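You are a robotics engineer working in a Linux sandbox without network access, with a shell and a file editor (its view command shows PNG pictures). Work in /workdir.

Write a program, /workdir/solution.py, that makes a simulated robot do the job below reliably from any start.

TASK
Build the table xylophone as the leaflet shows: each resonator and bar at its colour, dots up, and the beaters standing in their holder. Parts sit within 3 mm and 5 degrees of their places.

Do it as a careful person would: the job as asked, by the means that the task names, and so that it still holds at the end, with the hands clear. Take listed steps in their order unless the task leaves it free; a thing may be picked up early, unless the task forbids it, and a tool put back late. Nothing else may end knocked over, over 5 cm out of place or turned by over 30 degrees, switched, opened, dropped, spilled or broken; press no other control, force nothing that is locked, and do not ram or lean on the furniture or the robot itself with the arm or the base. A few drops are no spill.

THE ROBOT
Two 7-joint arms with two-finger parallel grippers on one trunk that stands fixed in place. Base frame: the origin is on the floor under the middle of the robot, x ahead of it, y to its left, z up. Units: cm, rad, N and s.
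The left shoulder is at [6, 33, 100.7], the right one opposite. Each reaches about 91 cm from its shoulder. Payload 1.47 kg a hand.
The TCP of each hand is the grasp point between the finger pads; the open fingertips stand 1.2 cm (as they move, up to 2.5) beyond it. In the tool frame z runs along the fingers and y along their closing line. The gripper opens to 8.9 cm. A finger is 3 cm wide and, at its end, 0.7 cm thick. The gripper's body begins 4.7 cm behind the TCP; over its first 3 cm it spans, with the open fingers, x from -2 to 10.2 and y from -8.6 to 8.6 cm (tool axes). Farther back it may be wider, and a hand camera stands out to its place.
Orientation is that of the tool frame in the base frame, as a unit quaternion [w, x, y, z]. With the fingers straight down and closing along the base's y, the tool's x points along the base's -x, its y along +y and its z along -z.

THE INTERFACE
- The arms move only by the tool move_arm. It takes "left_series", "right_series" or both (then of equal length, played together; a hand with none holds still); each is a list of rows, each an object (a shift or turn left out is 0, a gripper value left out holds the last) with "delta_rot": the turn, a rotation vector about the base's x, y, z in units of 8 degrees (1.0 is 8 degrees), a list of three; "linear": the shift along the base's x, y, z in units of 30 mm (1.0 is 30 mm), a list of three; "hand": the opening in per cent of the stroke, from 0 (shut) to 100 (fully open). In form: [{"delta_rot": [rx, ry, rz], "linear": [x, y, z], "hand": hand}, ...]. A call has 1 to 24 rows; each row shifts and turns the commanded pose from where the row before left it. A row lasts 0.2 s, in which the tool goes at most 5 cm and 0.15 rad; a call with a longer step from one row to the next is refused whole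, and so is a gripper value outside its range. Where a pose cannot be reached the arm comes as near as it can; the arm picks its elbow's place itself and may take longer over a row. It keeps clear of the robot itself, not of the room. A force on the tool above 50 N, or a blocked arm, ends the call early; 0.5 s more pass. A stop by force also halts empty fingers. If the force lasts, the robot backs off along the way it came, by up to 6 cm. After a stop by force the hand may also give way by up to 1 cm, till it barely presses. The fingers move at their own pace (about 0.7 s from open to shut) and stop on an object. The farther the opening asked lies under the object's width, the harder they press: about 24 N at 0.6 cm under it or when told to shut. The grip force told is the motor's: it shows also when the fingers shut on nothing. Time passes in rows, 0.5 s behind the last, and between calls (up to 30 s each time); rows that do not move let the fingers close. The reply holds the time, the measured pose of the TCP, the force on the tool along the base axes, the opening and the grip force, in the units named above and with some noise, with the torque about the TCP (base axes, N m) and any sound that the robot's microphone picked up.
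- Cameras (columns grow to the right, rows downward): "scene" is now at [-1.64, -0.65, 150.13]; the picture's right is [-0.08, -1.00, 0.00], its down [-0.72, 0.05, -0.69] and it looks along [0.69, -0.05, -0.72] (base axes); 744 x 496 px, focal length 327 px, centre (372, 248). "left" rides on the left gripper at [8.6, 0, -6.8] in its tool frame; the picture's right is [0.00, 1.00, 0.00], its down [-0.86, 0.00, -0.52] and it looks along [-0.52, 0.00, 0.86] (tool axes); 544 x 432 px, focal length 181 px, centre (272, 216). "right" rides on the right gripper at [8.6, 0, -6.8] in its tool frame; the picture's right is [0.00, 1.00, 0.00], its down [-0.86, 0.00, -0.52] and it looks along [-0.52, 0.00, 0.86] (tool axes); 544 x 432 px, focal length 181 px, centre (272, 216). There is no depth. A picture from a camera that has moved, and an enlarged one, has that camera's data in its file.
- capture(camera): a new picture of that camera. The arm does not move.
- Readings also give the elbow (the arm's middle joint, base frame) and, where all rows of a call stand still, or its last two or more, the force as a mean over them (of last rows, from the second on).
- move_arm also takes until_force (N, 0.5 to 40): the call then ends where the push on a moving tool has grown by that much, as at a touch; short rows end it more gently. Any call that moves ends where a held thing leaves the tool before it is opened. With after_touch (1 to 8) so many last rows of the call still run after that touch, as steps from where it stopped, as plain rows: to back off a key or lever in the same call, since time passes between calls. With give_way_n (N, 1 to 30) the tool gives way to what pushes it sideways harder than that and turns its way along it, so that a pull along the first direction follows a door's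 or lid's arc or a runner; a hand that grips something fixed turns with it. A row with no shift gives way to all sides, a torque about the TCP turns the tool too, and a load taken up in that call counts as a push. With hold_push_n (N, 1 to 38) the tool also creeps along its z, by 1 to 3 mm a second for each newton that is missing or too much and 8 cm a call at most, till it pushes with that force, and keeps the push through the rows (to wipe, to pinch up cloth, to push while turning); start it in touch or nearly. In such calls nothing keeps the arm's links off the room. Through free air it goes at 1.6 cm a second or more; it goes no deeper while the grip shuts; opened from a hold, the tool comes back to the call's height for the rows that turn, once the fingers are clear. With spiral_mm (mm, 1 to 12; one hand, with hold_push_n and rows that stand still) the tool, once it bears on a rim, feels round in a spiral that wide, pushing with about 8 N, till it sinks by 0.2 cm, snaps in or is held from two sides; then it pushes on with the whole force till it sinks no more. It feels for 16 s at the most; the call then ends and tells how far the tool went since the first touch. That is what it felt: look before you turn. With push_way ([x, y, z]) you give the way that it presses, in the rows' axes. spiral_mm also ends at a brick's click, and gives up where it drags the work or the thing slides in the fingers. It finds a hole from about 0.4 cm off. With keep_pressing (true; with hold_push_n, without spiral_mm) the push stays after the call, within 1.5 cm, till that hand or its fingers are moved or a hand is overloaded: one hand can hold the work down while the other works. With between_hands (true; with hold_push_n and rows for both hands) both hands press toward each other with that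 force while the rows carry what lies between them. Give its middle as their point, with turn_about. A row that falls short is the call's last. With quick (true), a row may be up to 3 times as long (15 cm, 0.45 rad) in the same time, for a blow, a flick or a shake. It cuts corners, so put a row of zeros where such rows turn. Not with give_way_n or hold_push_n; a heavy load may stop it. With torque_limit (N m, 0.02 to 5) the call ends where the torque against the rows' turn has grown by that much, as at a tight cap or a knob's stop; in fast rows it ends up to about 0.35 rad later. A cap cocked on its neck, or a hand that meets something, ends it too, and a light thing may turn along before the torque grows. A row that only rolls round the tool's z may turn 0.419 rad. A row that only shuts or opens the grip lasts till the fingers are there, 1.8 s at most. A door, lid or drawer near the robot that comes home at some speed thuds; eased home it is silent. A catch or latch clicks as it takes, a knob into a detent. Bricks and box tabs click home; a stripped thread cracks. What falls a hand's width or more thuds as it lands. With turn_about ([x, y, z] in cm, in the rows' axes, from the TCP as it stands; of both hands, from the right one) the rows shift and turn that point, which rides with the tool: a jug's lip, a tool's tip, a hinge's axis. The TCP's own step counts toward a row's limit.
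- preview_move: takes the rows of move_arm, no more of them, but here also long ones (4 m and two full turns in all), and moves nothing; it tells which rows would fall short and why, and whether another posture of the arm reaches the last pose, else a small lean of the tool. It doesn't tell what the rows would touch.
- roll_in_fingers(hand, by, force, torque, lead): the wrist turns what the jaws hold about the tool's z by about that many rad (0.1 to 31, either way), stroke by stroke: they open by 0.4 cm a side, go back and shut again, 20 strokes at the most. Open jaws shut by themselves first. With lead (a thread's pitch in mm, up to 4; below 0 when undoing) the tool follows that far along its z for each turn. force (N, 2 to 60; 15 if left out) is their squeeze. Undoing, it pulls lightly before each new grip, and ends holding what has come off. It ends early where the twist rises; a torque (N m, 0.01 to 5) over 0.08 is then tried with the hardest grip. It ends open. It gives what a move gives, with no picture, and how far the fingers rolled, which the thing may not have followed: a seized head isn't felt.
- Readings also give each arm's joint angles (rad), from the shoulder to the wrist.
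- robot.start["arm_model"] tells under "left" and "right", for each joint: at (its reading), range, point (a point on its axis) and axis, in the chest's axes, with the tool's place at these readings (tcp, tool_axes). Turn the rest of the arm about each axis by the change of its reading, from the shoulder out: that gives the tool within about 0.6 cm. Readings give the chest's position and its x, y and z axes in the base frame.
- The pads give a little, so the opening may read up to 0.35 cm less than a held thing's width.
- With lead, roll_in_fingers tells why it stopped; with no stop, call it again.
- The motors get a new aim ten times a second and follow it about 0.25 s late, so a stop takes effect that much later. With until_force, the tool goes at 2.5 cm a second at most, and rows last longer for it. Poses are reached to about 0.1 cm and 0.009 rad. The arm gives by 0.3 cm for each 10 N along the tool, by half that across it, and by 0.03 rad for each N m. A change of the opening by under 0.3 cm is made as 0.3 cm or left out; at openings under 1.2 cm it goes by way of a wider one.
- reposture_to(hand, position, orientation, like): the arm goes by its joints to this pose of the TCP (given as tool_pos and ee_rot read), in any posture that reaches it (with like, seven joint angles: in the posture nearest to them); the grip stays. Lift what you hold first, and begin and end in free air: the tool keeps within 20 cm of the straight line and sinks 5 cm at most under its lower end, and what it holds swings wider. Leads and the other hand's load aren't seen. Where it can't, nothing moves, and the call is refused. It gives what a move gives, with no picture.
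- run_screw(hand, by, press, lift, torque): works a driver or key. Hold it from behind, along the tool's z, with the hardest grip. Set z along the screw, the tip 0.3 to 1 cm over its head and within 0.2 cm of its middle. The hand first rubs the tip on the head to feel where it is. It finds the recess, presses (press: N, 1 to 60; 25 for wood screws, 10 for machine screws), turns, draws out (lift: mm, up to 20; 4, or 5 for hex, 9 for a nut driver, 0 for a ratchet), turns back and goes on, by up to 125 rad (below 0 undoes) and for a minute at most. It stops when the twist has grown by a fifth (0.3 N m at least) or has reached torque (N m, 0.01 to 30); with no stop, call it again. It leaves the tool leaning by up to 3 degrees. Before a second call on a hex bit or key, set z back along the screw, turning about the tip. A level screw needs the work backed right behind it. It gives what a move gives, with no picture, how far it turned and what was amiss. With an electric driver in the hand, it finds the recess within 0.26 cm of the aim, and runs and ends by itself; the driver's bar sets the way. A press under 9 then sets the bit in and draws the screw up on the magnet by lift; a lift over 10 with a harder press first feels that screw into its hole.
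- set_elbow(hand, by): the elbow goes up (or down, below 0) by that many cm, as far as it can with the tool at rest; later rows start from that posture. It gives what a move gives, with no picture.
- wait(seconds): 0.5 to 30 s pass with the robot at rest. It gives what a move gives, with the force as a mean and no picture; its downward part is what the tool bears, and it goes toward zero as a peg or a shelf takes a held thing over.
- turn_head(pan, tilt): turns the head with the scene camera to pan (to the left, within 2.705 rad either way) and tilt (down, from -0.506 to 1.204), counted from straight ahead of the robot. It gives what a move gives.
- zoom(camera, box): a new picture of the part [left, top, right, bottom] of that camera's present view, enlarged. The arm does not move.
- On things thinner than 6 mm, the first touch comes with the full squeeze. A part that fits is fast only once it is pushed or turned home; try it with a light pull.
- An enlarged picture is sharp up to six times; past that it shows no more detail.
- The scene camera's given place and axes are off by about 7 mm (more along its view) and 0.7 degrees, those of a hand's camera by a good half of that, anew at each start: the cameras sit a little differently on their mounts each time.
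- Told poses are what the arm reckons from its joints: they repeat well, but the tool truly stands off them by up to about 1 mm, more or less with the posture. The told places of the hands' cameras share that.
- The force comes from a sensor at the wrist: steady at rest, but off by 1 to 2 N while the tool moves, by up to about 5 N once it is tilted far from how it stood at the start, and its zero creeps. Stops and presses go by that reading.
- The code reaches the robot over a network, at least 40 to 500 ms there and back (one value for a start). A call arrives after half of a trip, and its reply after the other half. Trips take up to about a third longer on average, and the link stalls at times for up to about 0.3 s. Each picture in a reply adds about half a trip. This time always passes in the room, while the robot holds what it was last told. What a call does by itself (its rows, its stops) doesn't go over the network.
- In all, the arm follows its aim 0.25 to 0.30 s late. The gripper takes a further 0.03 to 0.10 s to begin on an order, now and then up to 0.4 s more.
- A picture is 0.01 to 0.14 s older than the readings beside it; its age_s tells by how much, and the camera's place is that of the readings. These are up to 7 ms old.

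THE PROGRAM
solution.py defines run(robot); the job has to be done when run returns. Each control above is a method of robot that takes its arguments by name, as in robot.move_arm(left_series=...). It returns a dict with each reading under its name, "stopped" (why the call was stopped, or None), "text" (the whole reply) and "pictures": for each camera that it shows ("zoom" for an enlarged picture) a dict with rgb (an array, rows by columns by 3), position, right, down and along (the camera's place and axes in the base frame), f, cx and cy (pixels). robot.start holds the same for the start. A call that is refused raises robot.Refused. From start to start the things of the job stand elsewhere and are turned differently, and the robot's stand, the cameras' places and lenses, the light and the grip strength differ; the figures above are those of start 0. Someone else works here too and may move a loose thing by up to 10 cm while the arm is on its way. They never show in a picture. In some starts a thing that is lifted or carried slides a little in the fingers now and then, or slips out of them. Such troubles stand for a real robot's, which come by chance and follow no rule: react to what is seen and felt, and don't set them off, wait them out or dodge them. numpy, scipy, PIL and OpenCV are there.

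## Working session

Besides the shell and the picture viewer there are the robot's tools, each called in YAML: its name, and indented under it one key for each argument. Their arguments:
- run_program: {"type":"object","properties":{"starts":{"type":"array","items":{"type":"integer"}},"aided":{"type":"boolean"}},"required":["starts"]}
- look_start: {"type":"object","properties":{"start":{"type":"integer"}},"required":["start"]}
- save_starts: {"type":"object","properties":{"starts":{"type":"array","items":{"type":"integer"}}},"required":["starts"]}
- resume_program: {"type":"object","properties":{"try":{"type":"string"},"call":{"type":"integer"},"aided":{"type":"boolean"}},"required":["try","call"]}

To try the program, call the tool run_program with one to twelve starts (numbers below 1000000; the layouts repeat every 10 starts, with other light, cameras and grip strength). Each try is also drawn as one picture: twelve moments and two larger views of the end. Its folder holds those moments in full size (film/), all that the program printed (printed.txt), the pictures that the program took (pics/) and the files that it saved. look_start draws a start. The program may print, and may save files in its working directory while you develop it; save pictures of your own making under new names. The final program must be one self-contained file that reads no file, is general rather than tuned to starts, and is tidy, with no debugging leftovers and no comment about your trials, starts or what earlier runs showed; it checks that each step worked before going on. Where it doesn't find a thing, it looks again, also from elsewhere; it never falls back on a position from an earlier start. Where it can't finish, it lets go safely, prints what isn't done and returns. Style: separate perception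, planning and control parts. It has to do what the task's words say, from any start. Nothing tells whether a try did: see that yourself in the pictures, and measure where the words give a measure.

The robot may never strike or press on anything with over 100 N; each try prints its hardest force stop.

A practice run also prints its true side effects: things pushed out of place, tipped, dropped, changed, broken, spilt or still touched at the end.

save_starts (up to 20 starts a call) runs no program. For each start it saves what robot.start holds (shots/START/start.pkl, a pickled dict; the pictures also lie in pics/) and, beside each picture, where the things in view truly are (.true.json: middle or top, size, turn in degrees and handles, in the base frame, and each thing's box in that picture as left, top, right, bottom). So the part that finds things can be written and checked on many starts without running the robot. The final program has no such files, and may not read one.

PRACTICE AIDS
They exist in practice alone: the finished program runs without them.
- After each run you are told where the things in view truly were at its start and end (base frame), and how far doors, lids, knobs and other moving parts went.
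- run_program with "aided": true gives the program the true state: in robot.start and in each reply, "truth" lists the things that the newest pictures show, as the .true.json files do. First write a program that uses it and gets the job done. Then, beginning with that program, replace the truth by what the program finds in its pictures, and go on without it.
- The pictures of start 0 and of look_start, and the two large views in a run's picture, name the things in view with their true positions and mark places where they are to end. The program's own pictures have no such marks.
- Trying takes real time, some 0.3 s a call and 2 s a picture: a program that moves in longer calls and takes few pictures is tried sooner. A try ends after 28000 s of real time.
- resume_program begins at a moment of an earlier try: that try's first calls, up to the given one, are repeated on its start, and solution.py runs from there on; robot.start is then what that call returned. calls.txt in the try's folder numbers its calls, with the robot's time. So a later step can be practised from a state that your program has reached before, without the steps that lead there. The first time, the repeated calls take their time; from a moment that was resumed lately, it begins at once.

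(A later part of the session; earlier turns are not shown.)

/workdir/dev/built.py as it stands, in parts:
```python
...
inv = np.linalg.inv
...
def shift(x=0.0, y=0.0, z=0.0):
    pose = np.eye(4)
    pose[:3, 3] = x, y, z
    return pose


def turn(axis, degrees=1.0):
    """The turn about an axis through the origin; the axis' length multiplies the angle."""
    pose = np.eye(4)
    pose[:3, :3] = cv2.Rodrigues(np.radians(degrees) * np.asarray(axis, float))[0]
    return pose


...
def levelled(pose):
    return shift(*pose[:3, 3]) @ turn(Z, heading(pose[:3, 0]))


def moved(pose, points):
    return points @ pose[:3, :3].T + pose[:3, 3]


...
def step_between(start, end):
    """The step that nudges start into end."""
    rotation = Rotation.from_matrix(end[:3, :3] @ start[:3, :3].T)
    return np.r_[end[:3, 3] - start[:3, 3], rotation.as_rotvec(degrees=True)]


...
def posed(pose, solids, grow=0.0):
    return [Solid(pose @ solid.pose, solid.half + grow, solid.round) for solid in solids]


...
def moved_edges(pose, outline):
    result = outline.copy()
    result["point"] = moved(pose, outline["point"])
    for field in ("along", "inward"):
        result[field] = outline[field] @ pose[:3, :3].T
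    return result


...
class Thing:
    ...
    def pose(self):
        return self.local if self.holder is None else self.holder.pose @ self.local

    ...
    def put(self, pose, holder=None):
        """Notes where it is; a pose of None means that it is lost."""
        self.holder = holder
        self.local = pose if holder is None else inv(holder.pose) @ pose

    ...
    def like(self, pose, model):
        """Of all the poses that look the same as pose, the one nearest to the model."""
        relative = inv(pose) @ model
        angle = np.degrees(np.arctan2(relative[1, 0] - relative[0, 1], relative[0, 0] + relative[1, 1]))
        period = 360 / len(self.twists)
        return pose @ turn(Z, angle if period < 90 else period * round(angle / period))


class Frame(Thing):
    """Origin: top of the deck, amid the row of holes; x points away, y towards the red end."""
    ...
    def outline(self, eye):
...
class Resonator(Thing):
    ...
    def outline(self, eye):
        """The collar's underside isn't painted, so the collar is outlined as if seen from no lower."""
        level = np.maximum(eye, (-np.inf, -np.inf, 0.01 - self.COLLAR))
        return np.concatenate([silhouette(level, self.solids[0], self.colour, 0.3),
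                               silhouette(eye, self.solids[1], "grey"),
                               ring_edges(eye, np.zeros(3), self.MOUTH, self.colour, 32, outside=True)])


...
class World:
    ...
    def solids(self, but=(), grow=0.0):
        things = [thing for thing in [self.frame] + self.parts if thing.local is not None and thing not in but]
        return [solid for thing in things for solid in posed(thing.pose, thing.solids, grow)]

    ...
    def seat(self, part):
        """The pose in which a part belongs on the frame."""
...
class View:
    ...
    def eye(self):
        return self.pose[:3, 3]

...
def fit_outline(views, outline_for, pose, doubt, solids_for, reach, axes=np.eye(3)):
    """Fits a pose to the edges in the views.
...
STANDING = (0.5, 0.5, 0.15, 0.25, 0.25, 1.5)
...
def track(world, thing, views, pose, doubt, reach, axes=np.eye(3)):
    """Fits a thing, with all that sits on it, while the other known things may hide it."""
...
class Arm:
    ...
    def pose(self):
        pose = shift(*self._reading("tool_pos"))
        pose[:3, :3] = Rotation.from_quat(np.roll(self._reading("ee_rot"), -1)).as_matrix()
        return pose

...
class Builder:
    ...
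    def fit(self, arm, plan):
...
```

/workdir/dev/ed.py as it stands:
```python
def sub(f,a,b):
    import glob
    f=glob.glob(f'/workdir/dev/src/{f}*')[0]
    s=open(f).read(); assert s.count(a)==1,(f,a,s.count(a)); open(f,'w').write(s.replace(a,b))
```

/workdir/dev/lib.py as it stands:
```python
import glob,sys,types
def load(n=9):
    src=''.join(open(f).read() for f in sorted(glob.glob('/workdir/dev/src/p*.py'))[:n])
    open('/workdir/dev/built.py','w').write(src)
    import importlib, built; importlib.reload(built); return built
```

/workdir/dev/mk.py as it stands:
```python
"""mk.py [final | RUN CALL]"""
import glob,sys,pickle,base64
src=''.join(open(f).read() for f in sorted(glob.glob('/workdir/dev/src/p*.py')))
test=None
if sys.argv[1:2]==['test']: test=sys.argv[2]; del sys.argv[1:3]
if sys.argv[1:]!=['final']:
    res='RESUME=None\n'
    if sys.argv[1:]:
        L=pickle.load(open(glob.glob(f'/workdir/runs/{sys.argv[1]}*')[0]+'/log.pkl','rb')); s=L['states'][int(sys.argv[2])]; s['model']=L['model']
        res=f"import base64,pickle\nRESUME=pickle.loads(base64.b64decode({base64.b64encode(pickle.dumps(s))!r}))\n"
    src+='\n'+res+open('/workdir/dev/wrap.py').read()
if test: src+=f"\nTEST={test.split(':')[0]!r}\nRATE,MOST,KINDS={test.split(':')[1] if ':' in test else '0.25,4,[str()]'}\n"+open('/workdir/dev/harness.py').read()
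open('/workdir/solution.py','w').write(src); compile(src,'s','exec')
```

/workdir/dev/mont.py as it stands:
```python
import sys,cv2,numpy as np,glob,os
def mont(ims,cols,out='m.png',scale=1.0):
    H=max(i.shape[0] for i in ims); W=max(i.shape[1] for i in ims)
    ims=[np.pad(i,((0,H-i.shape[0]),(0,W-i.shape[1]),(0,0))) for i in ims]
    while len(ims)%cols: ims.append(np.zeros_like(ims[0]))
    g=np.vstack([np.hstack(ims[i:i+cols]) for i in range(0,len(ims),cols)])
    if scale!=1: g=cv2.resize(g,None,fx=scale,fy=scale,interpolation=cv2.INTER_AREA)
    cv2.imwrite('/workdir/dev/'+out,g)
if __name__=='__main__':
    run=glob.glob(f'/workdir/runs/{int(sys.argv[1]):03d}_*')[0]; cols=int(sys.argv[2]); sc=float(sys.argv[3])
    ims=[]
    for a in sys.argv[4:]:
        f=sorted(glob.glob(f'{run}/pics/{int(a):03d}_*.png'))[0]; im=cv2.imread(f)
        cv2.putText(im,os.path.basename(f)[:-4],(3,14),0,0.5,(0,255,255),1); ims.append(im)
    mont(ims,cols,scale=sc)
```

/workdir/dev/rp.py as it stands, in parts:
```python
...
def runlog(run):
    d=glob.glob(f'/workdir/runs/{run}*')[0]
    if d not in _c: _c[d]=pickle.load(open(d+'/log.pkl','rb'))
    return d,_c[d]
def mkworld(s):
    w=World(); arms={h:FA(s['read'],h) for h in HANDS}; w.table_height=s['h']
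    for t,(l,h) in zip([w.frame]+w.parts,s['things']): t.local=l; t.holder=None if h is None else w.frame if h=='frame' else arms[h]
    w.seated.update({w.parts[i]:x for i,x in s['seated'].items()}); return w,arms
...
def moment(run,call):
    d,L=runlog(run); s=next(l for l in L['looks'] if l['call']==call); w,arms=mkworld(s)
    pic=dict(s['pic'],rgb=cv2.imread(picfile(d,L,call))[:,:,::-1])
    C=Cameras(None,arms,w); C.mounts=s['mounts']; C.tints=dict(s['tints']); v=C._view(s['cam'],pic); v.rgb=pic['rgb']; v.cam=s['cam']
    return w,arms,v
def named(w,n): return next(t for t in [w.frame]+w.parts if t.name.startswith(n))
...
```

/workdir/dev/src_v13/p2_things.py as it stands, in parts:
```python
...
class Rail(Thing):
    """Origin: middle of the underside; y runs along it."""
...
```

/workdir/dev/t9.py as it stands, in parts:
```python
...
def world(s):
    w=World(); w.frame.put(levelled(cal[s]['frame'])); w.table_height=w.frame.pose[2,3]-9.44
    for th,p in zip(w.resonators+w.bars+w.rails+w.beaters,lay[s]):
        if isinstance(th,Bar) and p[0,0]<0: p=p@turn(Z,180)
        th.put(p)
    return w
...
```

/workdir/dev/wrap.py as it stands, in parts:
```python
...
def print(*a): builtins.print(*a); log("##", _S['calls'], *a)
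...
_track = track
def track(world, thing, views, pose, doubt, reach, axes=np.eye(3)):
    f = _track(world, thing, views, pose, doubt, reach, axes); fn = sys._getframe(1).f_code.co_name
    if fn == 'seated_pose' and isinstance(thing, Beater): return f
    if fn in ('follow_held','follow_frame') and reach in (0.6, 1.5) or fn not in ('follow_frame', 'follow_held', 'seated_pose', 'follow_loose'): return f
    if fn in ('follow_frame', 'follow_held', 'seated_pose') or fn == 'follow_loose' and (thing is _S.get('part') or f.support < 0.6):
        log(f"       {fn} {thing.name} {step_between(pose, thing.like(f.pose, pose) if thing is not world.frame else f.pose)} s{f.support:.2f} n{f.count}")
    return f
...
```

```bash
cd /workdir/dev; sed -n '/^== 365/,/^== 4[0-9][0-9] .*blue/p' ../runs/045_start155/out.txt | grep -v "follow_loose" | cut -c1-130 | sed -n '10,62p'; cat > t82.py <<'EOF'
from rp import *
for run in sys.argv[1:]:
    d,L=runlog(run); last=None
    for l in L['looks']:
        tr=l.get('truth')
        if not tr: continue
        if isinstance(tr,dict): tr=tr.get('things',tr)
        s=' '.join(f"{t['name'][:3]}{t['name'][-3:]}({t['centre'][0]},{t['centre'][1]})" for t in tr if t['centre'][2]>85 and t['centre'][2]<86.3 and 'beater' not in t['name'])
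        if s!=last and l['cam']!='x': print(l['call'],s)
        last=s
EOF
python3 t82.py 045_start155 | awk 'NR%2==0' | tail -22 | cut -c1-230
```

```text
 374 t587 move r n8 [ 71.62 -26.06  77.09] az2.1 p56.3 r-0.3 w4.51 F[-0.9, 0.1, 1.0] G  
 375 t588 move r n1 [ 71.62 -26.07  77.1 ] az2.0 p56.3 r-0.2 w3.2 F[-0.8, -0.1, 1.2]   
 376 t590 move r n3 [ 71.55 -26.11  79.11] az2.1 p56.2 r-0.3 w3.2 F[-0.7, -0.1, -0.1]   
 377 t594 move r n17 [74.63  3.24 92.22] az1.0 p56.0 r-0.2 w3.2 F[-0.8, 0.0, 0.1]   
 378 look right
       follow_held green bar [ 0.06  0.02 -0.05  0.   -0.11 -0.15] s0.86 n107
       follow_frame frame [-0.02 -0.09  0.23  0.4  -0.04 -0.31] s0.68 n723
 379 t595 move r n2 [74.52  3.01 91.39] az0.8 p56.3 r-0.7 w3.2 F[-0.8, 0.1, 0.1]   
 380 look right
       follow_held green bar [ 0.09  0.02 -0.01  0.01 -0.13 -0.11] s0.87 n120
       follow_frame frame [ 0.03  0.01  0.25  0.4  -0.02 -0.01] s0.71 n767
 381 t596 move r n2 [74.52  3.   91.4 ] az0.8 p56.3 r-0.7 w3.2 F[-0.7, 0.1, 0.1]   
 382 t600 move r n15 [74.54  3.05 88.73] az0.8 p56.3 r-0.7 w3.2 F[-0.9, 0.0, 0.2] G  
 383 look right
       follow_held green bar [ 0.04  0.01 -0.    0.01 -0.08 -0.09] s0.87 n121
 384 t601 move r n1 [74.54  3.07 88.73] az0.8 p56.5 r-0.7 w3.58 F[-0.9, -0.1, 0.7]   
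 385 t603 move r n5 [74.52  3.06 93.65] az0.8 p56.3 r-0.7 w3.58 F[-0.6, 0.0, 0.7]   
 386 look right
       follow_frame frame [-0.01  0.11  0.26 -0.15 -0.22 -0.13] s0.66 n726
       seated_pose green bar [-0.   -0.24 -0.    0.    0.01  0.45] s0.93 n149
== 386 cpu35 teal bar right c0.6/0.0  pick [ 72.09 -46.84  77.04] az-12.5 p55.9 r-0.0 o4.5 place [76.08 -0.84 88.79] az-0.1 p56.2 
 387 t606 move r n10 [ 60.04   3.05 106.  ] az1.1 p56.5 r-0.9 w3.58 F[-0.8, -0.2, 0.8]   
 388 t609 repo r n0 [ 60.04 -46.86 106.09] az-12.6 p56.1 r-0.1 w3.58 F[-0.9, -0.2, 1.1]   
 389 t612 move r n10 [ 72.04 -46.77  85.91] az-12.3 p55.8 r-0.0 w4.51 F[-0.8, -0.1, 0.8]   
 390 look right
 391 t614 move r n6 [ 72.13 -46.61  79.53] az-12.3 p55.8 r-0.0 w4.51 F[-0.9, 0.0, 0.8]   
 392 look right
 393 t615 move r n2 [ 72.13 -46.62  79.55] az-12.3 p55.8 r-0.0 w4.51 F[-0.8, 0.0, 0.8]   
 394 t617 move r n8 [ 72.11 -46.72  77.01] az-12.3 p55.8 r-0.0 w4.51 F[-0.9, -0.1, 0.8] G  
 395 t618 move r n1 [ 72.11 -46.72  77.02] az-12.2 p55.8 r0.0 w3.2 F[-0.7, -0.1, 0.9]   
 396 t619 move r n3 [ 72.11 -46.65  79.06] az-12.3 p55.7 r-0.0 w3.2 F[-1.1, 0.1, 0.1]   
 397 t624 move r n22 [75.95 -0.72 92.02] az0.0 p56.1 r0.2 w3.2 F[-0.8, 0.0, 0.1]   
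 398 look right
       follow_held teal bar [ 0.   -0.01 -0.04  0.   -0.27  0.05] s0.88 n102
       follow_frame frame [-0.04  0.08  0.27 -0.18  0.08  0.12] s0.68 n625
 399 t626 move r n2 [75.92 -0.78 91.21] az0.0 p55.4 r0.2 w3.2 F[-0.8, 0.0, 0.1]   
 400 t626 move r n2 [76.06 -0.92 91.18] az0.0 p55.4 r0.2 w3.2 F[-0.9, 0.0, 0.1]   
 401 t630 move r n14 [76.11 -0.92 88.64] az-0.2 p55.4 r0.3 w3.2 F[-0.9, -0.4, 0.2] G  
 402 look right
       follow_held teal bar [ 0.02  0.02 -0.03  0.01 -0.07  0.2 ] s0.89 n112
 403 t631 move r n1 [76.1  -0.92 88.76] az-0.1 p55.3 r0.2 w3.58 F[-0.7, -0.2, 0.8]   
 404 t633 move r n5 [76.1  -0.91 93.74] az-0.2 p55.4 r0.3 w3.58 F[-0.8, -0.1, 0.7]   
 405 look right
       follow_frame frame [ 0.    0.05  0.23 -0.57 -0.18 -0.11] s0.66 n599
       seated_pose teal bar [ 0.04 -0.21 -0.01  0.    0.04  0.17] s0.93 n141
== 405 cpu36 blue bar left c0.6/0.0  pick [76.15 32.05 77.12] az-0.3 p56.0 r-0.0 o4.5 place [76.07 -4.87 88.82] az-0.4 p56.2 r0.6
181 purtor(77.3,-9.5)
240 pinail(82.1,1.1)
322 pinail(82.1,1.1) pinail(72.6,1.1) redbar(77.2,15.7)
344 pinail(82.1,1.1) pinail(72.6,1.1) redbar(77.1,15.9) orabar(77.3,11.6)
365 pinail(82.1,1.1) pinail(72.6,1.1) redbar(77.1,15.9) orabar(77.3,11.7) yelbar(77.2,7.3)
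386 pinail(82.1,1.1) pinail(72.6,1.1) redbar(77.1,15.9) orabar(77.3,11.7) yelbar(77.2,7.5) grebar(77.3,3.2)
429 pinail(82.1,1.1) pinail(72.6,1.1) redbar(77.1,15.9) orabar(77.3,11.7) yelbar(77.2,7.5) grebar(77.3,3.3) teabar(77.4,-0.9) blubar(77.3,-5.1)
477 pinail(82.1,1.1) pinail(72.6,1.1) redbar(77.1,15.9) orabar(77.3,11.7) yelbar(77.2,7.5) grebar(77.3,3.3) teabar(77.3,-0.9) blubar(77.3,-5.1) purbar(77.3,-9.3)
481 pinail(82.1,1.1) pinail(72.6,1.1) redbar(77.1,15.9) orabar(77.3,11.7) yelbar(77.2,7.5) grebar(77.3,3.3) teabar(77.3,-0.9) blubar(77.3,-5.1) purbar(77.3,-9.3)
492 pinail(82.1,1.1) pinail(72.6,1.1) redbar(77.1,15.9) orabar(77.3,11.7) yelbar(77.2,7.5) grebar(77.3,3.3) teabar(77.3,-0.9) blubar(77.3,-5.1) purbar(77.3,-9.3)
497 pinail(82.1,1.1) pinail(72.6,1.1) redbar(77.1,15.9) orabar(77.3,11.7) yelbar(77.2,7.5) grebar(77.3,3.3) teabar(77.3,-0.9) blubar(77.3,-5.1) purbar(77.3,-9.3) pinbar(77.3,-13.5)
502 pinail(82.1,1.1) pinail(72.6,1.1) redbar(77.1,15.9) orabar(77.3,11.7) yelbar(77.2,7.5) grebar(77.3,3.3) teabar(77.3,-0.9) blubar(77.3,-5.1) purbar(77.3,-9.3) pinbar(77.3,-13.5)
534 pinail(82.1,1.1) pinail(72.6,1.1) redbar(77.1,15.9) orabar(77.3,11.7) yelbar(77.2,7.5) grebar(77.3,3.3) teabar(77.3,-0.9) blubar(77.3,-5.1) purbar(77.3,-9.3) pinbar(77.3,-13.5)
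540 pinail(82.1,1.1) pinail(72.6,1.1) redbar(77.1,15.9) orabar(77.3,11.7) yelbar(77.2,7.5) grebar(77.3,3.3) teabar(77.3,-0.9) blubar(77.3,-5.1) purbar(77.3,-9.3) pinbar(77.3,-13.5)
550 pinail(82.1,1.1) pinail(72.6,1.1) redbar(77.1,15.9) orabar(77.3,11.7) yelbar(77.2,7.5) grebar(77.3,3.3) teabar(77.3,-0.9) blubar(77.3,-5.1) purbar(77.3,-9.3) pinbar(77.3,-13.5)
```

```bash
cd /workdir/dev; cat > t82.py <<'EOF'
from rp import *
for run in sys.argv[1:]:
    d,L=runlog(run); last={}
    for l in L['looks']:
        tr=l.get('truth')
        if not tr: continue
        if isinstance(tr,dict): tr=tr.get('things',tr)
        out=[]
        for t in tr:
            c=t['centre']
            if 'bar' in t['name'] and 85<c[2]<87.5 and last.get(t['name'])!=c: out.append(f"{t['name'][:3]}{tuple(c)}"); last[t['name']]=c
        h=l['cam'] if l['cam']!='scene' else 'left'
        if out: print(l['call'],l['cam'],'w',l['read'][h+'_width'],'z',l['read'][h+'_tool_pos'][2],*out)
EOF
python3 t82.py 045_start155 045_start143 | cut -c1-160
```

```text
322 left w 3.2 z 88.35 red(77.2, 15.7, 86.2)
341 right w 3.2 z 88.72 ora(77.3, 11.5, 86.2)
344 right w 3.58 z 93.67 red(77.1, 15.9, 86.2) ora(77.3, 11.6, 86.2)
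362 left w 3.2 z 88.74 yel(77.3, 7.4, 86.2)
365 left w 3.58 z 93.73 ora(77.3, 11.7, 86.2) yel(77.2, 7.3, 86.2)
383 right w 3.2 z 88.73 yel(77.2, 7.4, 86.2) gre(77.3, 3.2, 86.3)
386 right w 3.58 z 93.65 yel(77.2, 7.5, 86.2) gre(77.3, 3.2, 86.2)
402 right w 3.2 z 88.64 tea(77.4, -0.9, 86.3)
405 right w 3.58 z 93.74 gre(77.3, 3.3, 86.2) tea(77.4, -0.9, 86.2)
426 left w 3.2 z 88.86 blu(77.3, -5.1, 86.4)
429 left w 3.58 z 93.94 blu(77.3, -5.1, 86.2)
448 left w 3.2 z 89.02 tea(77.3, -0.9, 86.2)
477 scene w 3.58 z 108.04 pur(77.3, -9.3, 86.2)
497 scene w 3.58 z 108.04 pin(77.3, -13.5, 86.2)
316 left w 3.19 z 88.59 red(77.5, 15.5, 86.2)
338 right w 3.19 z 88.47 ora(77.8, 11.3, 86.2)
341 right w 3.63 z 93.41 red(77.4, 15.7, 86.2)
358 left w 3.19 z 89.02 yel(78.2, 7.2, 86.4)
361 left w 3.63 z 93.98 ora(77.8, 11.4, 86.2) yel(78.2, 7.2, 86.2)
379 right w 3.19 z 88.67 gre(78.5, 2.9, 86.4)
382 right w 3.63 z 93.79 gre(78.5, 3.0, 86.2)
399 right w 3.19 z 88.74 tea(78.9, -1.1, 86.4)
402 right w 3.63 z 93.77 ora(77.8, 11.5, 86.2) gre(78.5, 3.2, 86.2) tea(78.9, -1.1, 86.2)
419 left w 3.19 z 88.69 blu(79.3, -5.3, 86.4)
422 left w 3.61 z 93.74 tea(78.9, -1.0, 86.2) blu(79.3, -5.3, 86.2)
447 left w 3.61 z 93.81 yel(78.2, 7.3, 86.2) gre(78.4, 3.2, 86.2) blu(79.3, -5.2, 86.2)
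492 scene w 3.61 z 108.0 pur(79.6, -9.4, 86.2) pin(80.0, -13.7, 86.2)
568 right w 3.19 z 90.41 gre(78.5, 3.2, 86.2)
570 right w 3.19 z 91.36 gre(78.4, 3.2, 86.2)
574 right w 3.19 z 88.49 pin(79.9, -13.6, 86.3)
577 right w 3.61 z 93.45 pin(79.9, -13.6, 86.2)
```

```bash
cd /workdir/dev; cat lib.py | head -20; cat > t83.py <<'EOF'
from rp import *
import re
def track2(world, view, pose, doubt, reach, mode):
    thing=world.frame
    members = {thing: np.eye(4), **{part: part.local for part in world.parts if part.holder is thing}}
    if mode=='nominal':
        for b in members:
            if isinstance(b,Bar): members[b]=inv(thing.pose)@world.seat(b)
    others = world.solids(members, -0.04)
    own = [solid for member, local in members.items() for solid in posed(local, member.solids, -0.04)]
    def outline_for(eye):
        return np.concatenate([moved_edges(local, member.outline(moved(inv(local), eye))) for member, local in members.items() if not (mode=='nobars' and isinstance(member,Bar))])
    return fit_outline([view], outline_for, pose, doubt, lambda at,view: others + posed(at, own) + view.blockers, reach)
for run in sys.argv[1:]:
    d,L=runlog(run); ref={}
    for l in L['looks']:
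        w,a=mkworld(l)
        if not all(r in w.seated for r in w.rails): continue
        held=[p for p in w.bars if p.holder in a.values()]
        if not held or l['cam']=='scene' or held[0].pose[2,3]<88.5: continue
        w,a,v=moment(run,l['call']); b=named(w,held[0].name)
        last=levelled(w.frame.pose); last[2,3]=w.table_height+Frame.HEIGHT
        loc=inv(w.frame.pose)@w.seat(b); out=[]
        for mode in ('all','nominal','nobars'):
            f=track2(w,v,last,STANDING,0.5,mode)
            ref.setdefault(0,f.pose)
            e=step_between(ref[0]@loc,f.pose@loc)
            out.append(f"{e[[0,1,2,5]]} s{f.support:.2f} n{f.count}")
        print(l['call'],l['cam'][0],b.name[:3],*out)
EOF
OMP_NUM_THREADS=1 python3 t83.py 045_start155 045_start143
```

```text
import glob,sys,types
def load(n=9):
    src=''.join(open(f).read() for f in sorted(glob.glob('/workdir/dev/src/p*.py'))[:n])
    open('/workdir/dev/built.py','w').write(src)
    import importlib, built; importlib.reload(built); return built
317 l red [0. 0. 0. 0.] s0.78 n773 [0. 0. 0. 0.] s0.78 n773 [0. 0. 0. 0.] s0.78 n773
319 l red [-0.01  0.02  0.01  0.01] s0.79 n762 [-0.01  0.02  0.01  0.01] s0.79 n762 [-0.01  0.02  0.01  0.01] s0.79 n762
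338 r ora [-0.03 -0.1   0.14 -0.32] s0.78 n788 [-0.02 -0.1   0.13 -0.35] s0.78 n785 [-0.01 -0.12  0.09 -0.37] s0.77 n707
357 l yel [-0.11  0.11  0.26  0.22] s0.77 n808 [-0.08  0.09  0.26  0.14] s0.73 n771 [-0.03  0.02  0.02  0.01] s0.78 n668
359 l yel [-0.1   0.1   0.24  0.22] s0.77 n821 [-0.09  0.07  0.24  0.14] s0.75 n796 [-0.04 -0.    0.01  0.  ] s0.79 n683
378 r gre [-0.13  0.03  0.27 -0.09] s0.68 n723 [-0.11 -0.02  0.28 -0.11] s0.73 n782 [-0.04 -0.08  0.03 -0.34] s0.72 n527
380 r gre [-0.1   0.04  0.29 -0.1 ] s0.71 n767 [-0.08 -0.03  0.3  -0.12] s0.73 n802 [-0.02 -0.07  0.08 -0.33] s0.71 n520
398 r tea [-0.15  0.26  0.3  -0.11] s0.68 n628 [-0.14  0.08  0.25 -0.07] s0.78 n718 [-0.08 -0.04 -0.04 -0.29] s0.74 n376
418 l blu [-0.15  0.38  0.41 -0.  ] s0.72 n652 [-0.1   0.18  0.27  0.12] s0.80 n741 [-0.04  0.02 -0.04 -0.09] s0.72 n259
421 l blu [-0.14  0.35  0.4   0.01] s0.74 n650 [-0.1   0.15  0.28  0.11] s0.82 n747 [-0.04 -0.   -0.04 -0.06] s0.74 n274
423 l blu [-0.15  0.35  0.43 -0.  ] s0.73 n665 [-0.11  0.16  0.3   0.11] s0.81 n748 [-0.05 -0.02 -0.02 -0.04] s0.72 n266
442 l pur [-0.19  0.36  0.49 -0.12] s0.85 n656 [-0.15  0.15  0.33 -0.02] s0.89 n710 [-0.07  0.01 -0.01 -0.08] s0.75 n142
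444 l pur [-0.17  0.33  0.49 -0.08] s0.82 n632 [-0.13  0.13  0.32  0.03] s0.85 n672 [-0.07  0.01 -0.03 -0.05] s0.78 n151
464 r pin [-0.18  0.42  0.34 -0.28] s0.85 n558 [-0.21  0.15  0.33 -0.34] s0.87 n586 [-0.09 -0.03  0.04 -0.08] s0.62 n70
466 r pin [-0.2   0.39  0.34 -0.28] s0.85 n534 [-0.22  0.13  0.32 -0.32] s0.89 n580 [-0.11 -0.03  0.02 -0.07] s0.62 n70
311 l red [0. 0. 0. 0.] s0.61 n507 [0. 0. 0. 0.] s0.61 n507 [0. 0. 0. 0.] s0.61 n507
313 l red [ 0.   -0.01 -0.02 -0.01] s0.60 n500 [ 0.   -0.01 -0.02 -0.01] s0.60 n500 [ 0.   -0.01 -0.02 -0.01] s0.60 n500
332 r ora [-0.06 -0.06  0.05  0.2 ] s0.70 n634 [-0.05 -0.08  0.02  0.14] s0.71 n646 [-0.06 -0.09 -0.01  0.19] s0.71 n580
334 r ora [-0.05 -0.07  0.05  0.19] s0.67 n593 [-0.03 -0.09  0.02  0.14] s0.69 n613 [-0.04 -0.11 -0.02  0.19] s0.66 n522
354 l yel [-0.04  0.11  0.32  0.19] s0.68 n662 [-0.03  0.09  0.29  0.16] s0.65 n639 [ 0.01 -0.    0.04  0.07] s0.70 n555
374 r gre [-0.07  0.07  0.19  0.3 ] s0.63 n663 [-0.06  0.    0.17  0.31] s0.73 n788 [-0.   -0.08 -0.06  0.19] s0.71 n501
376 r gre [-0.09  0.07  0.22  0.3 ] s0.63 n675 [-0.07 -0.01  0.2   0.34] s0.72 n784 [-0.03 -0.08  0.02  0.26] s0.70 n489
394 r tea [-0.07  0.06  0.24  0.24] s0.64 n544 [-0.05 -0.05  0.19  0.3 ] s0.70 n610 [-0.03 -0.12 -0.07  0.27] s0.70 n330
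415 l blu [-0.03  0.24  0.31  0.05] s0.62 n531 [-0.03  0.14  0.22  0.12] s0.68 n598 [ 0.04  0.01 -0.06  0.07] s0.66 n211
434 l pur [-0.05  0.26  0.36 -0.04] s0.67 n596 [-0.04  0.15  0.24  0.06] s0.72 n644 [ 0.04  0.03 -0.07  0.05] s0.67 n146
436 l pur [-0.08  0.25  0.39 -0.09] s0.69 n578 [-0.04  0.15  0.25  0.04] s0.69 n605 [ 0.03  0.01 -0.08  0.07] s0.68 n155
460 r pin [-0.13  0.35  0.19 -0.  ] s0.79 n514 [-0.14  0.1   0.27  0.12] s0.79 n529 [-0.03 -0.08 -0.11  0.18] s0.62 n56
463 r pin [-0.13  0.35  0.13 -0.03] s0.79 n479 [-0.14  0.1   0.24  0.1 ] s0.78 n480 [-0.03 -0.09 -0.12  0.15] s0.52 n51
465 r pin [-0.1   0.35  0.13 -0.04] s0.81 n518 [-0.12  0.11  0.22  0.02] s0.78 n516 [-0.02 -0.11 -0.1   0.16] s0.58 n57
468 r pin [-0.12  0.37  0.16 -0.04] s0.80 n483 [-0.14  0.1   0.29  0.07] s0.79 n486 [-0.05 -0.08 -0.09  0.12] s0.54 n55
470 r pin [-0.12  0.37  0.15 -0.05] s0.79 n517 [-0.14  0.11  0.26  0.05] s0.77 n515 [-0.04 -0.07 -0.11  0.13] s0.56 n57
473 r pin [-0.1   0.35  0.16 -0.04] s0.78 n480 [-0.11  0.1   0.27  0.11] s0.79 n497 [ 0.02 -0.1  -0.14  0.22] s0.57 n53
475 r pin [-0.11  0.37  0.17 -0.04] s0.79 n510 [-0.12  0.12  0.26  0.05] s0.74 n504 [-0.01 -0.07 -0.11  0.15] s0.62 n57
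478 r pin [-0.11  0.33  0.18 -0.04] s0.79 n478 [-0.12  0.07  0.3   0.13] s0.78 n484 [ 0.02 -0.11 -0.1   0.27] s0.59 n53
480 r pin [-0.1   0.36  0.14 -0.04] s0.82 n520 [-0.12  0.1   0.26  0.05] s0.79 n522 [-0.02 -0.09 -0.09  0.17] s0.60 n60
563 r pin [-0.12  0.37  0.13 -0.01] s0.77 n501 [-0.14  0.11  0.24  0.07] s0.75 n504 [-0.06 -0.1  -0.14  0.13] s0.52 n52
565 r pin [-0.12  0.38  0.15 -0.02] s0.80 n483 [-0.14  0.12  0.25  0.09] s0.80 n500 [-0.05 -0.06 -0.12  0.09] s0.53 n58
568 r pin [-0.12  0.37  0.15 -0.06] s0.78 n465 [-0.14  0.11  0.25  0.07] s0.78 n473 [-0.06 -0.07 -0.12  0.01] s0.55 n57
570 r pin [-0.12  0.38  0.14 -0.05] s0.77 n491 [-0.14  0.12  0.25  0.07] s0.79 n503 [-0.06 -0.11 -0.13  0.06] s0.55 n57
```

```bash
cd /workdir/dev; cat > t84.py <<'EOF'
from rp import *
import re
from t83 import track2
EOF
sed -i 's/^for run in sys.argv\[1:\]:/for run in sys.argv[1:]*(__name__=="__main__"):/' t83.py
cat >> t84.py <<'EOF'
R=[];T=[];Q=[]
for d in sorted(glob.glob('/workdir/runs/043*'))[:6]:
    r=d.split('/')[-1]; c=None
    for l in open(d+'/out.txt'):
        m=re.match(r' *(\d+) look (\w+)',l)
        if m: c=int(m[1]); cam=m[2]
        m=re.match(r' +seated_pose (\w+ bar|pin rail \d)',l)
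        if m and cam!='scene':
            w,a,v=moment(r,c); t=named(w,m[1])
            last=levelled(w.frame.pose); last[2,3]=w.table_height+Frame.HEIGHT
            f=track2(w,v,last,STANDING,0.5,'nobars'); w.frame.put(f.pose); s=w.seat(t)
            g=track(w,t,[v],s,(0.3,0.3,0.5,0.2,0.2,2),0.4)
            (R if 'bar' in m[1] else Q).append(np.r_[step_between(s,t.like(g.pose,s))[[0,1,2,5]],f.support,f.count,getattr(t,'index',0)])
R=np.array(R);Q=np.array(Q)
for k in range(8): print(k,np.median(R[R[:,-1]==k],0),R[R[:,-1]==k].std(0)[:4],R[R[:,-1]==k].min(0)[4:6])
print(np.median(Q,0),Q.std(0))
EOF
OMP_NUM_THREADS=1 python3 t84.py; grep -n "FELT" src/*.py | cut -c1-150
```

```text
0 [ -0.     0.     0.25  -0.03   0.69 635.5    0.  ] [0.03 0.03 0.04 0.14] [  0.61 528.  ]
1 [ -0.05   0.07   0.27  -0.19   0.7  678.5    1.  ] [0.03 0.04 0.05 0.22] [  0.65 570.  ]
2 [ -0.01   0.08   0.27   0.2    0.73 581.     2.  ] [0.05 0.05 0.04 0.19] [  0.67 509.  ]
3 [ -0.04   0.09   0.23   0.12   0.69 506.5    3.  ] [0.05 0.04 0.02 0.1 ] [  0.63 448.  ]
4 [ -0.07   0.15   0.29  -0.     0.64 318.     4.  ] [0.03 0.04 0.04 0.16] [  0.59 281.  ]
5 [ -0.06   0.14   0.32   0.07   0.63 223.     5.  ] [0.03 0.05 0.06 0.32] [  0.57 185.  ]
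6 [ -0.1    0.15   0.27   0.05   0.65 155.5    6.  ] [0.04 0.04 0.05 0.1 ] [ 0.53 99.  ]
7 [ 0.    0.13  0.27 -0.08  0.53 78.5   7.  ] [0.03 0.03 0.03 0.32] [ 0.5 66. ]
[  0.03   0.     0.05   0.05   0.77 616.     0.  ] [  0.03   0.04   0.03   0.07   0.05 310.45   0.  ]
src/p2_things.py:252:    HALF_LENGTH, HALF_WIDTH, WOOD, FELT, TOP = 18.4, 0.8, 1.7, 1.85, 4.08
src/p2_things.py:259:                       box((-0.74, 0.74), (-16.6, 16.6), (self.WOOD, self.FELT))]
src/p2_things.py:260:        self.solids += [cylinder(self.PIN, (self.FELT, self.TOP), y=(k - 3.5) * self.PIN_SPACING) for k in range(8)]
src/p2_things.py:262:        self.patches = [Patch(lattice(0, np.r_[ys, -16, 16], self.FELT), Z, "felt", True),
src/p2_things.py:268:        self.keys = [(self.FELT * Z, "felt"), (self.WOOD / 2 * Z, "wood")]
src/p2_things.py:315:        self.twists, self.entry, self.drop = (0,), Rail.TOP - Rail.FELT, 0.45
src/p2_things.py:456:            pin = np.array([0, (3.5 - part.index) * Rail.PIN_SPACING, Rail.FELT])
src/p2_things.py:459:            local = shift(*(near + far)[:2] / 2, Rail.FELT + part.THICKNESS) @ turn(Z, heading(far - near))
src/p3_perception.py:383:        for _, pose in guesses(view, bar, bar.rests[0], height + frame.HEIGHT + Rail.FELT, around(bar.pose, 14), 1):
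src/p4_planning.py:156:    ways = [(0.4, part.FELT + 0.3, pitch, abs(pitch - 58) / 20, np.eye(4)) for pitch in (58, 52, 63)]
```

```bash
cd /workdir/dev; cat > e1.py <<'EOF'
from ed import sub
sub('p2','''    HALF_LENGTH, HALF_WIDTH, WOOD, FELT, TOP = 18.4, 0.8, 1.7, 1.85, 4.08
''','''    HALF_LENGTH, HALF_WIDTH, WOOD, FELT, TOP = 18.4, 0.8, 1.7, 1.85, 4.08
''')
sub('p2','''    """Origin: middle of the underside; y runs along it."""

    HALF_LENGTH, HALF_WIDTH, WOOD, FELT, TOP = 18.4, 0.8, 1.7, 1.85, 4.08
''','''    """Origin: middle of the underside; y runs along it. The bars rest at the height BED."""

    HALF_LENGTH, HALF_WIDTH, WOOD, FELT, BED, TOP = 18.4, 0.8, 1.7, 1.85, 2.1, 4.08
''')
sub('p2','(0,), Rail.TOP - Rail.FELT, 0.45','(0,), Rail.TOP - Rail.BED, 0.45')
sub('p2','Rail.PIN_SPACING, Rail.FELT])','Rail.PIN_SPACING, Rail.BED])')
sub('p2','/ 2, Rail.FELT + part.THICKNESS)','/ 2, Rail.BED + part.THICKNESS)')
sub('p3','frame.HEIGHT + Rail.FELT,','frame.HEIGHT + Rail.BED,')
sub('p2','2.0), 0.28, 0.4, 0.8','2.0), 0.45, 0.4, 0.8')
sub('p2','''

    def likely_seat(self, part):
        """Where to aim a part: a bar's pins tend to stand off their places as those of its seated neighbours do."""
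        bars = [bar for bar in self.bars if bar in self.seated and part in self.bars]
        neighbours = sorted(bars, key=lambda bar: abs(bar.index - part.index))[:2]
        return self.seat(part) @ shift(y=sum(0.35 * (inv(self.seat(bar)) @ bar.pose)[1, 3] for bar in neighbours))
''','\n')
sub('p6','world.likely_seat(part)','world.seat(part)')
sub('p3','''def track(world, thing, views, pose, doubt, reach, axes=np.eye(3)):
    """Fits a thing, with all that sits on it, while the other known things may hide it."""''','''def track(world, thing, views, pose, doubt, reach, axes=np.eye(3), unheeded=()):
    """Fits a thing, with all that sits on it but the unheeded, while the other known things may hide it."""''')
sub('p3','''                               for member, local in members.items()])''','''                               for member, local in members.items() if member not in unheeded])''')
sub('p3','''# Doubts: of a part on the table, leaning or caught, and of the frame, also as an uncalibrated camera sees it.
''','''# Doubts: of a part on the table, leaning or caught; of the frame, once sighted, and for an uncalibrated camera.
''')
sub('p3','''UNCALIBRATED = (''','''SIGHTED = (0.15, 0.15, 0.1, 0.2, 0.2, 0.3)
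UNCALIBRATED = (''')
sub('p3','''    """The frame's pose as this view shows it, also if it has been moved; or None."""''','''    """The frame's pose as this view shows it, also if it has been moved; or None.

    Bars and beaters help to find it, but have too much play in their seats for the last fit.
    """''')
sub('p3','''    return best.pose if best.support > 0.4 and best.count > 60 else None
''','''    if best.support < 0.4 or best.count < 60:
        return None
    slack = [part for part in world.bars + world.beaters if part in world.seated]
    return track(world, frame, [view], best.pose, SIGHTED, 0.3, unheeded=slack).pose if slack else best.pose
''')
EOF
PYTHONPATH=. python3 e1.py; tail -c 300 src/p2_things.py | cat -A | tail -3; head -3 src/p3_perception.py | cat -A
python3 - <<'EOF'
s=open('/workdir/dev/wrap.py').read()
s=s.replace("def track(world, thing, views, pose, doubt, reach, axes=np.eye(3)):\n    f = _track(world, thing, views, pose, doubt, reach, axes)","def track(world, thing, views, pose, doubt, reach, axes=np.eye(3), unheeded=()):\n    f = _track(world, thing, views, pose, doubt, reach, axes, unheeded)")
open('/workdir/dev/wrap.py','w').write(s)
EOF
grep "^==" ../runs/045_start155/out.txt | grep "red bar" | cut -c1-40;  grep "^==" ../runs/045_start143/out.txt | grep "red bar" | cut -c1-40
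```

```text
            local = shift(*frame.HOLDER_HOLE * (side, 1, 1) + (part.LENGTH - frame.HOLDER_DEPTH) * Z)$
        return frame.pose @ local$
$
$
# ======================================================================================$
# Perception$
== 303 cpu29 red bar left c1.2/0.8  pick
== 298 cpu39 red bar left c0.3/0.0  pick
```

```bash
cd /workdir/dev; python3 mk.py 045_start155 303
```

```text
(no output)
```

resume_program:
  try: "045_start155"
  call: 303
  aided: true

```text
start 155: the program ran to its end; ended at 879 s after 268 calls; force stops 0; side effects: none; picture: runs/046_start155/film.png
truly, at the start (base frame, cm): xylophone frame middle [77.4, -0.8, 79.4], turned -90.0 degrees; pin rail middle [55.1, -0.6, 76.0], turned -87.0 degrees; pin rail middle [61.6, 0.5, 76.0], turned -90.0 degrees; red resonator middle [53.3, -28.4, 78.1], turned 100.0 degrees; red dot bar middle [78.0, 26.3, 74.7], turned -94.0 degrees; orange resonator middle [62.2, 31.6, 77.6], turned 84.0 degrees; orange dot bar middle [77.4, -37.1, 74.7], turned -91.0 degrees; yellow resonator middle [58.5, -48.9, 77.2], turned 89.0 degrees; yellow dot bar middle [82.0, 38.3, 74.7], turned -97.0 degrees; green resonator middle [57.0, 49.1, 77.1], turned 63.0 degrees; green dot bar middle [74.4, -25.9, 74.7], turned -88.0 degrees; teal resonator middle [63.0, -32.6, 76.7], turned 114.0 degrees; teal dot bar middle [73.4, -47.0, 74.7], turned -102.0 degrees; blue resonator middle [53.0, 29.6, 76.4], turned 85.0 degrees; blue dot bar middle [77.4, 32.0, 74.7], turned -90.0 degrees; purple resonator middle [56.0, -38.2, 76.2], turned 90.0 degrees
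truly, at the end (base frame, cm): xylophone frame middle [77.4, -0.8, 79.4], turned -90.0 degrees; pin rail middle [82.1, 1.1, 85.4], turned -93.0 degrees; pin rail middle [72.6, 1.1, 85.4], turned -87.0 degrees; red resonator middle [77.3, 15.7, 80.7], turned 125.0 degrees; red dot bar middle [77.1, 15.9, 86.2], turned -90.0 degrees; orange resonator middle [77.3, 11.5, 81.2], turned 82.0 degrees; orange dot bar middle [77.2, 11.7, 86.2], turned -90.0 degrees; yellow resonator middle [77.3, 7.4, 81.6], turned 141.0 degrees; yellow dot bar middle [77.3, 7.5, 86.2], turned -90.0 degrees; green resonator middle [77.4, 3.2, 81.7], turned 13.0 degrees; green dot bar middle [77.3, 3.3, 86.2], turned -90.0 degrees; teal resonator middle [77.3, -1.0, 82.1], turned 140.0 degrees; teal dot bar middle [77.3, -1.0, 86.2], turned -90.0 degrees; blue dot bar middle [77.4, -5.1, 86.2], turned -90.0 degrees; purple resonator middle [77.5, -9.4, 82.6], turned 114.0 degrees; purple dot bar middle [77.4, -9.4, 86.2], turned -90.0 degrees
The xylophone is built.
```

```bash
cd /workdir/dev; python3 t82.py 046_start155 | cut -c1-160; python3 sm.py 046; grep -E "seated_pose .* bar" ../runs/046_start155/out.txt | cut -c1-100 | head -18
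```

```text
326 left w 3.2 z 88.53 red(77.2, 15.7, 86.3)
329 left w 4.51 z 93.6 red(77.2, 15.7, 86.2)
346 right w 3.2 z 88.82 ora(77.2, 11.5, 86.3)
349 right w 3.58 z 93.89 red(77.1, 15.9, 86.2) ora(77.2, 11.6, 86.2)
367 left w 3.2 z 88.75 yel(77.3, 7.4, 86.3)
370 left w 3.58 z 93.79 ora(77.2, 11.7, 86.2) yel(77.3, 7.4, 86.2)
388 right w 3.2 z 88.82 gre(77.4, 3.1, 86.3)
391 right w 3.58 z 93.88 yel(77.3, 7.5, 86.2) gre(77.4, 3.1, 86.2)
408 right w 3.2 z 88.87 tea(77.3, -1.1, 86.4)
411 right w 3.58 z 93.86 gre(77.3, 3.3, 86.2) tea(77.3, -1.0, 86.2)
428 left w 3.2 z 88.86 blu(77.4, -5.2, 86.4)
431 left w 3.58 z 93.84 blu(77.4, -5.2, 86.2)
454 left w 3.58 z 93.78 blu(77.4, -5.1, 86.2)
477 scene w 3.58 z 108.06 pur(77.4, -9.4, 86.2) pin(77.5, -13.7, 86.2)
--- 046_start155
478:bt1> x5 slid[ 0.08 -0.1 -0.18 0.16 -2.78 0. ] slid[ 0.07 -0.02 -0.16 0.03 -2.44 0. ] slid[ 0.06 0.01 -0.14 0.06 -2.11 0. ] | 541:bt2> 571 The xylophone is built.
       seated_pose red bar [-0.09 -0.01 -0.02 -0.    0.12  0.33] s0.95 n168
       seated_pose orange bar [-0.03 -0.03  0.    0.    0.01  0.14] s0.78 n124
       seated_pose yellow bar [-0.03  0.03 -0.01 -0.    0.02  0.28] s0.93 n158
       seated_pose green bar [-0.01 -0.05 -0.01  0.    0.03  0.24] s0.95 n162
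       seated_pose teal bar [-0.08 -0.06  0.01  0.    0.01 -0.34] s0.95 n151
       seated_pose blue bar [ 0.    0.    0.01  0.   -0.02  0.24] s0.96 n149
       seated_pose purple bar [0.   0.06 0.   0.   0.   0.07] s0.94 n140
       seated_pose pink bar [ 0.01 -0.03  0.01  0.   -0.02  0.03] s0.94 n132
       seated_pose red bar [-0.07  0.12 -0.01  0.04  0.1   0.17] s0.91 n195
       seated_pose orange bar [-0.01  0.15 -0.01  0.02  0.1   0.13] s0.87 n181
       seated_pose yellow bar [ 0.    0.14 -0.01  0.02  0.08 -0.04] s0.95 n194
       seated_pose green bar [-0.01  0.16  0.   -0.04  0.07  0.03] s0.90 n180
       seated_pose teal bar [-0.08 -0.    0.   -0.   -0.02 -0.61] s0.91 n168
       seated_pose blue bar [-0.03  0.17 -0.01 -0.01  0.03  0.17] s0.97 n177
       seated_pose purple bar [-0.05  0.06 -0.   -0.01 -0.   -0.17] s0.80 n132
       seated_pose pink bar [-0.06 -0.01 -0.   -0.    0.03 -0.21] s0.79 n119
       seated_pose red bar [-0.04  0.11 -0.01  0.04  0.11  0.18] s0.89 n196
       seated_pose orange bar [ 0.02  0.13 -0.01  0.02  0.09  0.14] s0.89 n189
```

```bash
cd /workdir/dev; cp -r src src_v14; cat > e1.py <<'EOF'
from ed import sub
sub('p2','''        self.keep_out = [ends] + posed(turn(Z, 180), [ends])
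''','''        self.keep_out = [ends] + posed(turn(Z, 180), [ends]) + posed(shift(z=0.25), self.solids)
''')
EOF
PYTHONPATH=. python3 e1.py; python3 mk.py 045_start155 303; sed -n '/^== 478/,/^== 541/p' ../runs/046_start155/out.txt | grep -v follow_loose | cut -c1-125 | sed -n '12,75p'
```

```text
 489 t774 move r n3 [ 57.14 -29.28  79.06] az-60.8 p41.7 r-0.0 w0.8 F[-0.5, -0.2, 0.1]   
 490 t779 move r n24 [ 77.61 -21.26  94.04] az15.8 p42.6 r-3.6 w0.77 F[-0.4, -0.4, 0.9]   
 491 t780 move r n4 [ 78.74 -20.76  93.54] az15.7 p45.8 r0.2 w0.77 F[-0.3, -0.1, 0.9]   
 492 look right
       follow_held beater 1 [-0.11  0.08 -0.18 -0.9   2.63  0.01] s0.88 n58
       SLID [ 0.08 -0.1  -0.18  0.16 -2.78  0.  ]
       follow_frame frame [ 0.29  0.13  0.13  0.1   0.08 -0.15] s0.81 n441
       follow_frame frame [ 0.07 -0.01 -0.01 -0.24 -0.1  -0.3 ] s0.79 n169
 493 t782 move r n3 [ 79.36 -23.5   92.82] az15.6 p48.7 r0.2 w0.77 F[-0.4, 0.2, 0.8]   
 494 look right
       follow_held beater 1 [ 0.03  0.02  0.    0.03 -0.81  0.  ] s0.93 n54
       follow_frame frame [ 0.02  0.03  0.08 -0.06  0.02  0.07] s0.78 n332
       follow_frame frame [-0.   -0.03 -0.02 -0.22 -0.03 -0.09] s0.71 n170
 495 look right
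       follow_held beater 1 [ 0.05  0.01  0.    0.27 -1.39  0.  ] s0.97 n86
 496 t784 move r n4 [ 79.48 -20.39  92.73] az16.0 p47.5 r0.6 w0.77 F[-0.4, -0.1, 0.7]   
 497 t785 move r n2 [ 79.48 -20.67  92.6 ] az16.0 p47.5 r0.6 w0.77 F[-0.3, -0.2, 0.8]   
 498 t786 move r n2 [ 79.48 -20.67  92.62] az16.0 p47.5 r0.6 w0.77 F[-0.3, -0.3, 0.8]   
 499 t787 move r n2 [ 79.49 -20.56  92.63] az16.0 p47.5 r0.6 w0.77 F[-0.4, -0.1, 0.8]   
 500 t789 move r n24 [ 79.57 -20.52  92.15] az16.0 p47.6 r0.6 w0.77 F[-0.1, 0.0, 1.5] G stopped in row 7 (right hand): the fo
 501 look right
       follow_held beater 1 [ 0.03 -0.04  0.03  0.23 -0.67 -0.01] s0.95 n57
 502 t790 move r n2 [ 79.47 -20.53  92.99] az16.0 p47.6 r0.6 w0.77 F[-0.4, -0.3, 0.8]   
 503 look right
       follow_held beater 1 [-0.08 -0.   -0.16 -0.69  2.34  0.01] s0.94 n59
       SLID [ 0.07 -0.02 -0.16  0.03 -2.44  0.  ]
       follow_frame frame [-0.27 -0.09  0.09  0.02  0.05  0.27] s0.82 n392
       follow_frame frame [-0.02 -0.01  0.01 -0.17 -0.04 -0.06] s0.73 n143
 504 t792 move r n4 [ 79.56 -23.63  92.85] az15.4 p49.8 r-0.1 w0.77 F[-0.3, -0.2, 0.8]   
 505 look right
       follow_held beater 1 [ 0.02  0.03  0.    0.31 -0.66  0.  ] s0.95 n55
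       follow_frame frame [ 0.08  0.11  0.08  0.    0.02 -0.06] s0.74 n306
       follow_frame frame [-0.01 -0.04  0.   -0.21 -0.04 -0.13] s0.71 n160
 506 look right
       follow_held beater 1 [ 0.04  0.02  0.    0.55 -0.91  0.01] s0.94 n78
 507 t794 move r n3 [ 79.66 -20.63  92.75] az15.3 p48.8 r-0.2 w0.77 F[-0.4, -0.2, 0.8]   
 508 t795 move r n2 [ 79.77 -20.56  92.74] az15.3 p48.8 r-0.2 w0.77 F[-0.4, -0.4, 0.7]   
 509 t797 move r n24 [ 79.8  -20.57  92.11] az15.4 p49.2 r-0.2 w0.77 F[-0.4, 0.0, 1.7] G stopped in row 7 (right hand): the f
 510 look right
       follow_held beater 1 [ 0.01  0.02 -0.    0.34 -0.29  0.  ] s0.93 n56
 511 t798 move r n2 [ 79.77 -20.59  93.03] az15.4 p48.6 r-0.1 w0.77 F[-0.1, -0.1, 0.5]   
 512 look right
       follow_held beater 1 [-0.06 -0.03 -0.14 -0.62  2.02 -0.  ] s0.84 n51
       SLID [ 0.06  0.01 -0.14  0.06 -2.11  0.  ]
       follow_frame frame [-0.22 -0.08  0.1  -0.01  0.04  0.1 ] s0.83 n373
       follow_frame frame [-0.   -0.01  0.   -0.21 -0.02 -0.14] s0.71 n130
 513 t800 move r n3 [ 79.85 -23.46  92.86] az15.5 p50.4 r-0.1 w0.77 F[-0.3, -0.3, 0.8]   
 514 look right
       follow_held beater 1 [ 0.02  0.05  0.    0.09 -0.81  0.  ] s0.85 n47
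       follow_frame frame [ 0.02  0.05  0.08 -0.05  0.    0.25] s0.71 n273
       follow_frame frame [-0.01 -0.03  0.   -0.2   0.   -0.13] s0.67 n141
 515 look right
       follow_held beater 1 [ 0.05  0.03  0.    0.4  -1.38  0.01] s0.90 n71
 516 t801 move r n4 [ 79.8  -20.37  92.74] az15.6 p49.3 r0.3 w0.77 F[-0.4, -0.2, 0.7]   
 517 t802 move r n2 [ 79.92 -20.5   92.68] az15.6 p49.3 r0.3 w0.77 F[-0.4, -0.2, 0.9]   
 518 t804 move r n24 [ 79.97 -20.4   92.11] az15.6 p49.4 r0.3 w0.77 F[0.0, 0.0, 1.5] G stopped in row 7 (right hand): the for
 519 look right
       follow_held beater 1 [ 0.03  0.02 -0.    0.18 -0.71 -0.  ] s0.90 n53
 520 t805 move r n2 [ 79.94 -20.47  92.89] az15.8 p49.3 r0.4 w0.77 F[-0.4, -0.2, 0.7]   
 521 look right
       follow_held beater 1 [-0.06  0.03 -0.12 -0.6   1.53  0.01] s0.87 n58
       follow_frame frame [-0.19 -0.09  0.13 -0.05  0.02  0.04] s0.81 n357
       follow_frame frame [ 0.02 -0.01  0.01 -0.18 -0.04 -0.19] s0.73 n132
 522 t807 move r n4 [ 80.12 -23.53  92.79] az16.0 p51.2 r0.2 w0.77 F[-0.4, -0.3, 0.6]   
```

resume_program:
  try: "045_start155"
  call: 303
  aided: true

```text
start 155: the program ran to its end; ended at 982 s after 366 calls; force stops 0; side effects: none; picture: runs/047_start155/film.png
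truly, at the start (base frame, cm): xylophone frame middle [77.4, -0.8, 79.4], turned -90.0 degrees; pin rail middle [55.1, -0.6, 76.0], turned -87.0 degrees; pin rail middle [61.6, 0.5, 76.0], turned -90.0 degrees; red resonator middle [53.3, -28.4, 78.1], turned 100.0 degrees; red dot bar middle [78.0, 26.3, 74.7], turned -94.0 degrees; orange resonator middle [62.2, 31.6, 77.6], turned 84.0 degrees; orange dot bar middle [77.4, -37.1, 74.7], turned -91.0 degrees; yellow resonator middle [58.5, -48.9, 77.2], turned 89.0 degrees; yellow dot bar middle [82.0, 38.3, 74.7], turned -97.0 degrees; green resonator middle [57.0, 49.1, 77.1], turned 63.0 degrees; green dot bar middle [74.4, -25.9, 74.7], turned -88.0 degrees; teal resonator middle [63.0, -32.6, 76.7], turned 114.0 degrees; teal dot bar middle [73.4, -47.0, 74.7], turned -102.0 degrees; blue resonator middle [53.0, 29.6, 76.4], turned 85.0 degrees; blue dot bar middle [77.4, 32.0, 74.7], turned -90.0 degrees; purple resonator middle [56.0, -38.2, 76.2], turned 90.0 degrees
truly, at the end (base frame, cm): xylophone frame middle [77.4, -0.8, 79.4], turned -90.0 degrees; pin rail middle [82.1, 1.1, 85.4], turned -93.0 degrees; pin rail middle [72.6, 1.1, 85.4], turned -87.0 degrees; red resonator middle [77.3, 15.7, 80.7], turned 125.0 degrees; red dot bar middle [77.1, 15.9, 86.2], turned -90.0 degrees; orange resonator middle [77.3, 11.5, 81.2], turned 82.0 degrees; orange dot bar middle [77.3, 11.7, 86.2], turned -90.0 degrees; yellow resonator middle [77.3, 7.4, 81.6], turned 141.0 degrees; yellow dot bar middle [77.3, 7.5, 86.2], turned -90.0 degrees; green resonator middle [77.4, 3.2, 81.7], turned 13.0 degrees; green dot bar middle [77.3, 3.3, 86.2], turned -90.0 degrees; teal resonator middle [77.3, -1.0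, 82.1], turned 140.0 degrees; teal dot bar middle [77.3, -1.0, 86.2], turned -90.0 degrees; blue dot bar middle [77.4, -5.1, 86.2], turned -90.0 degrees; purple resonator middle [77.5, -9.4, 82.6], turned 114.0 degrees; purple dot bar middle [77.4, -9.5, 86.2], turned -90.0 degrees
Trying again: the beater 1 doesn't go in.
The xylophone is built.
```

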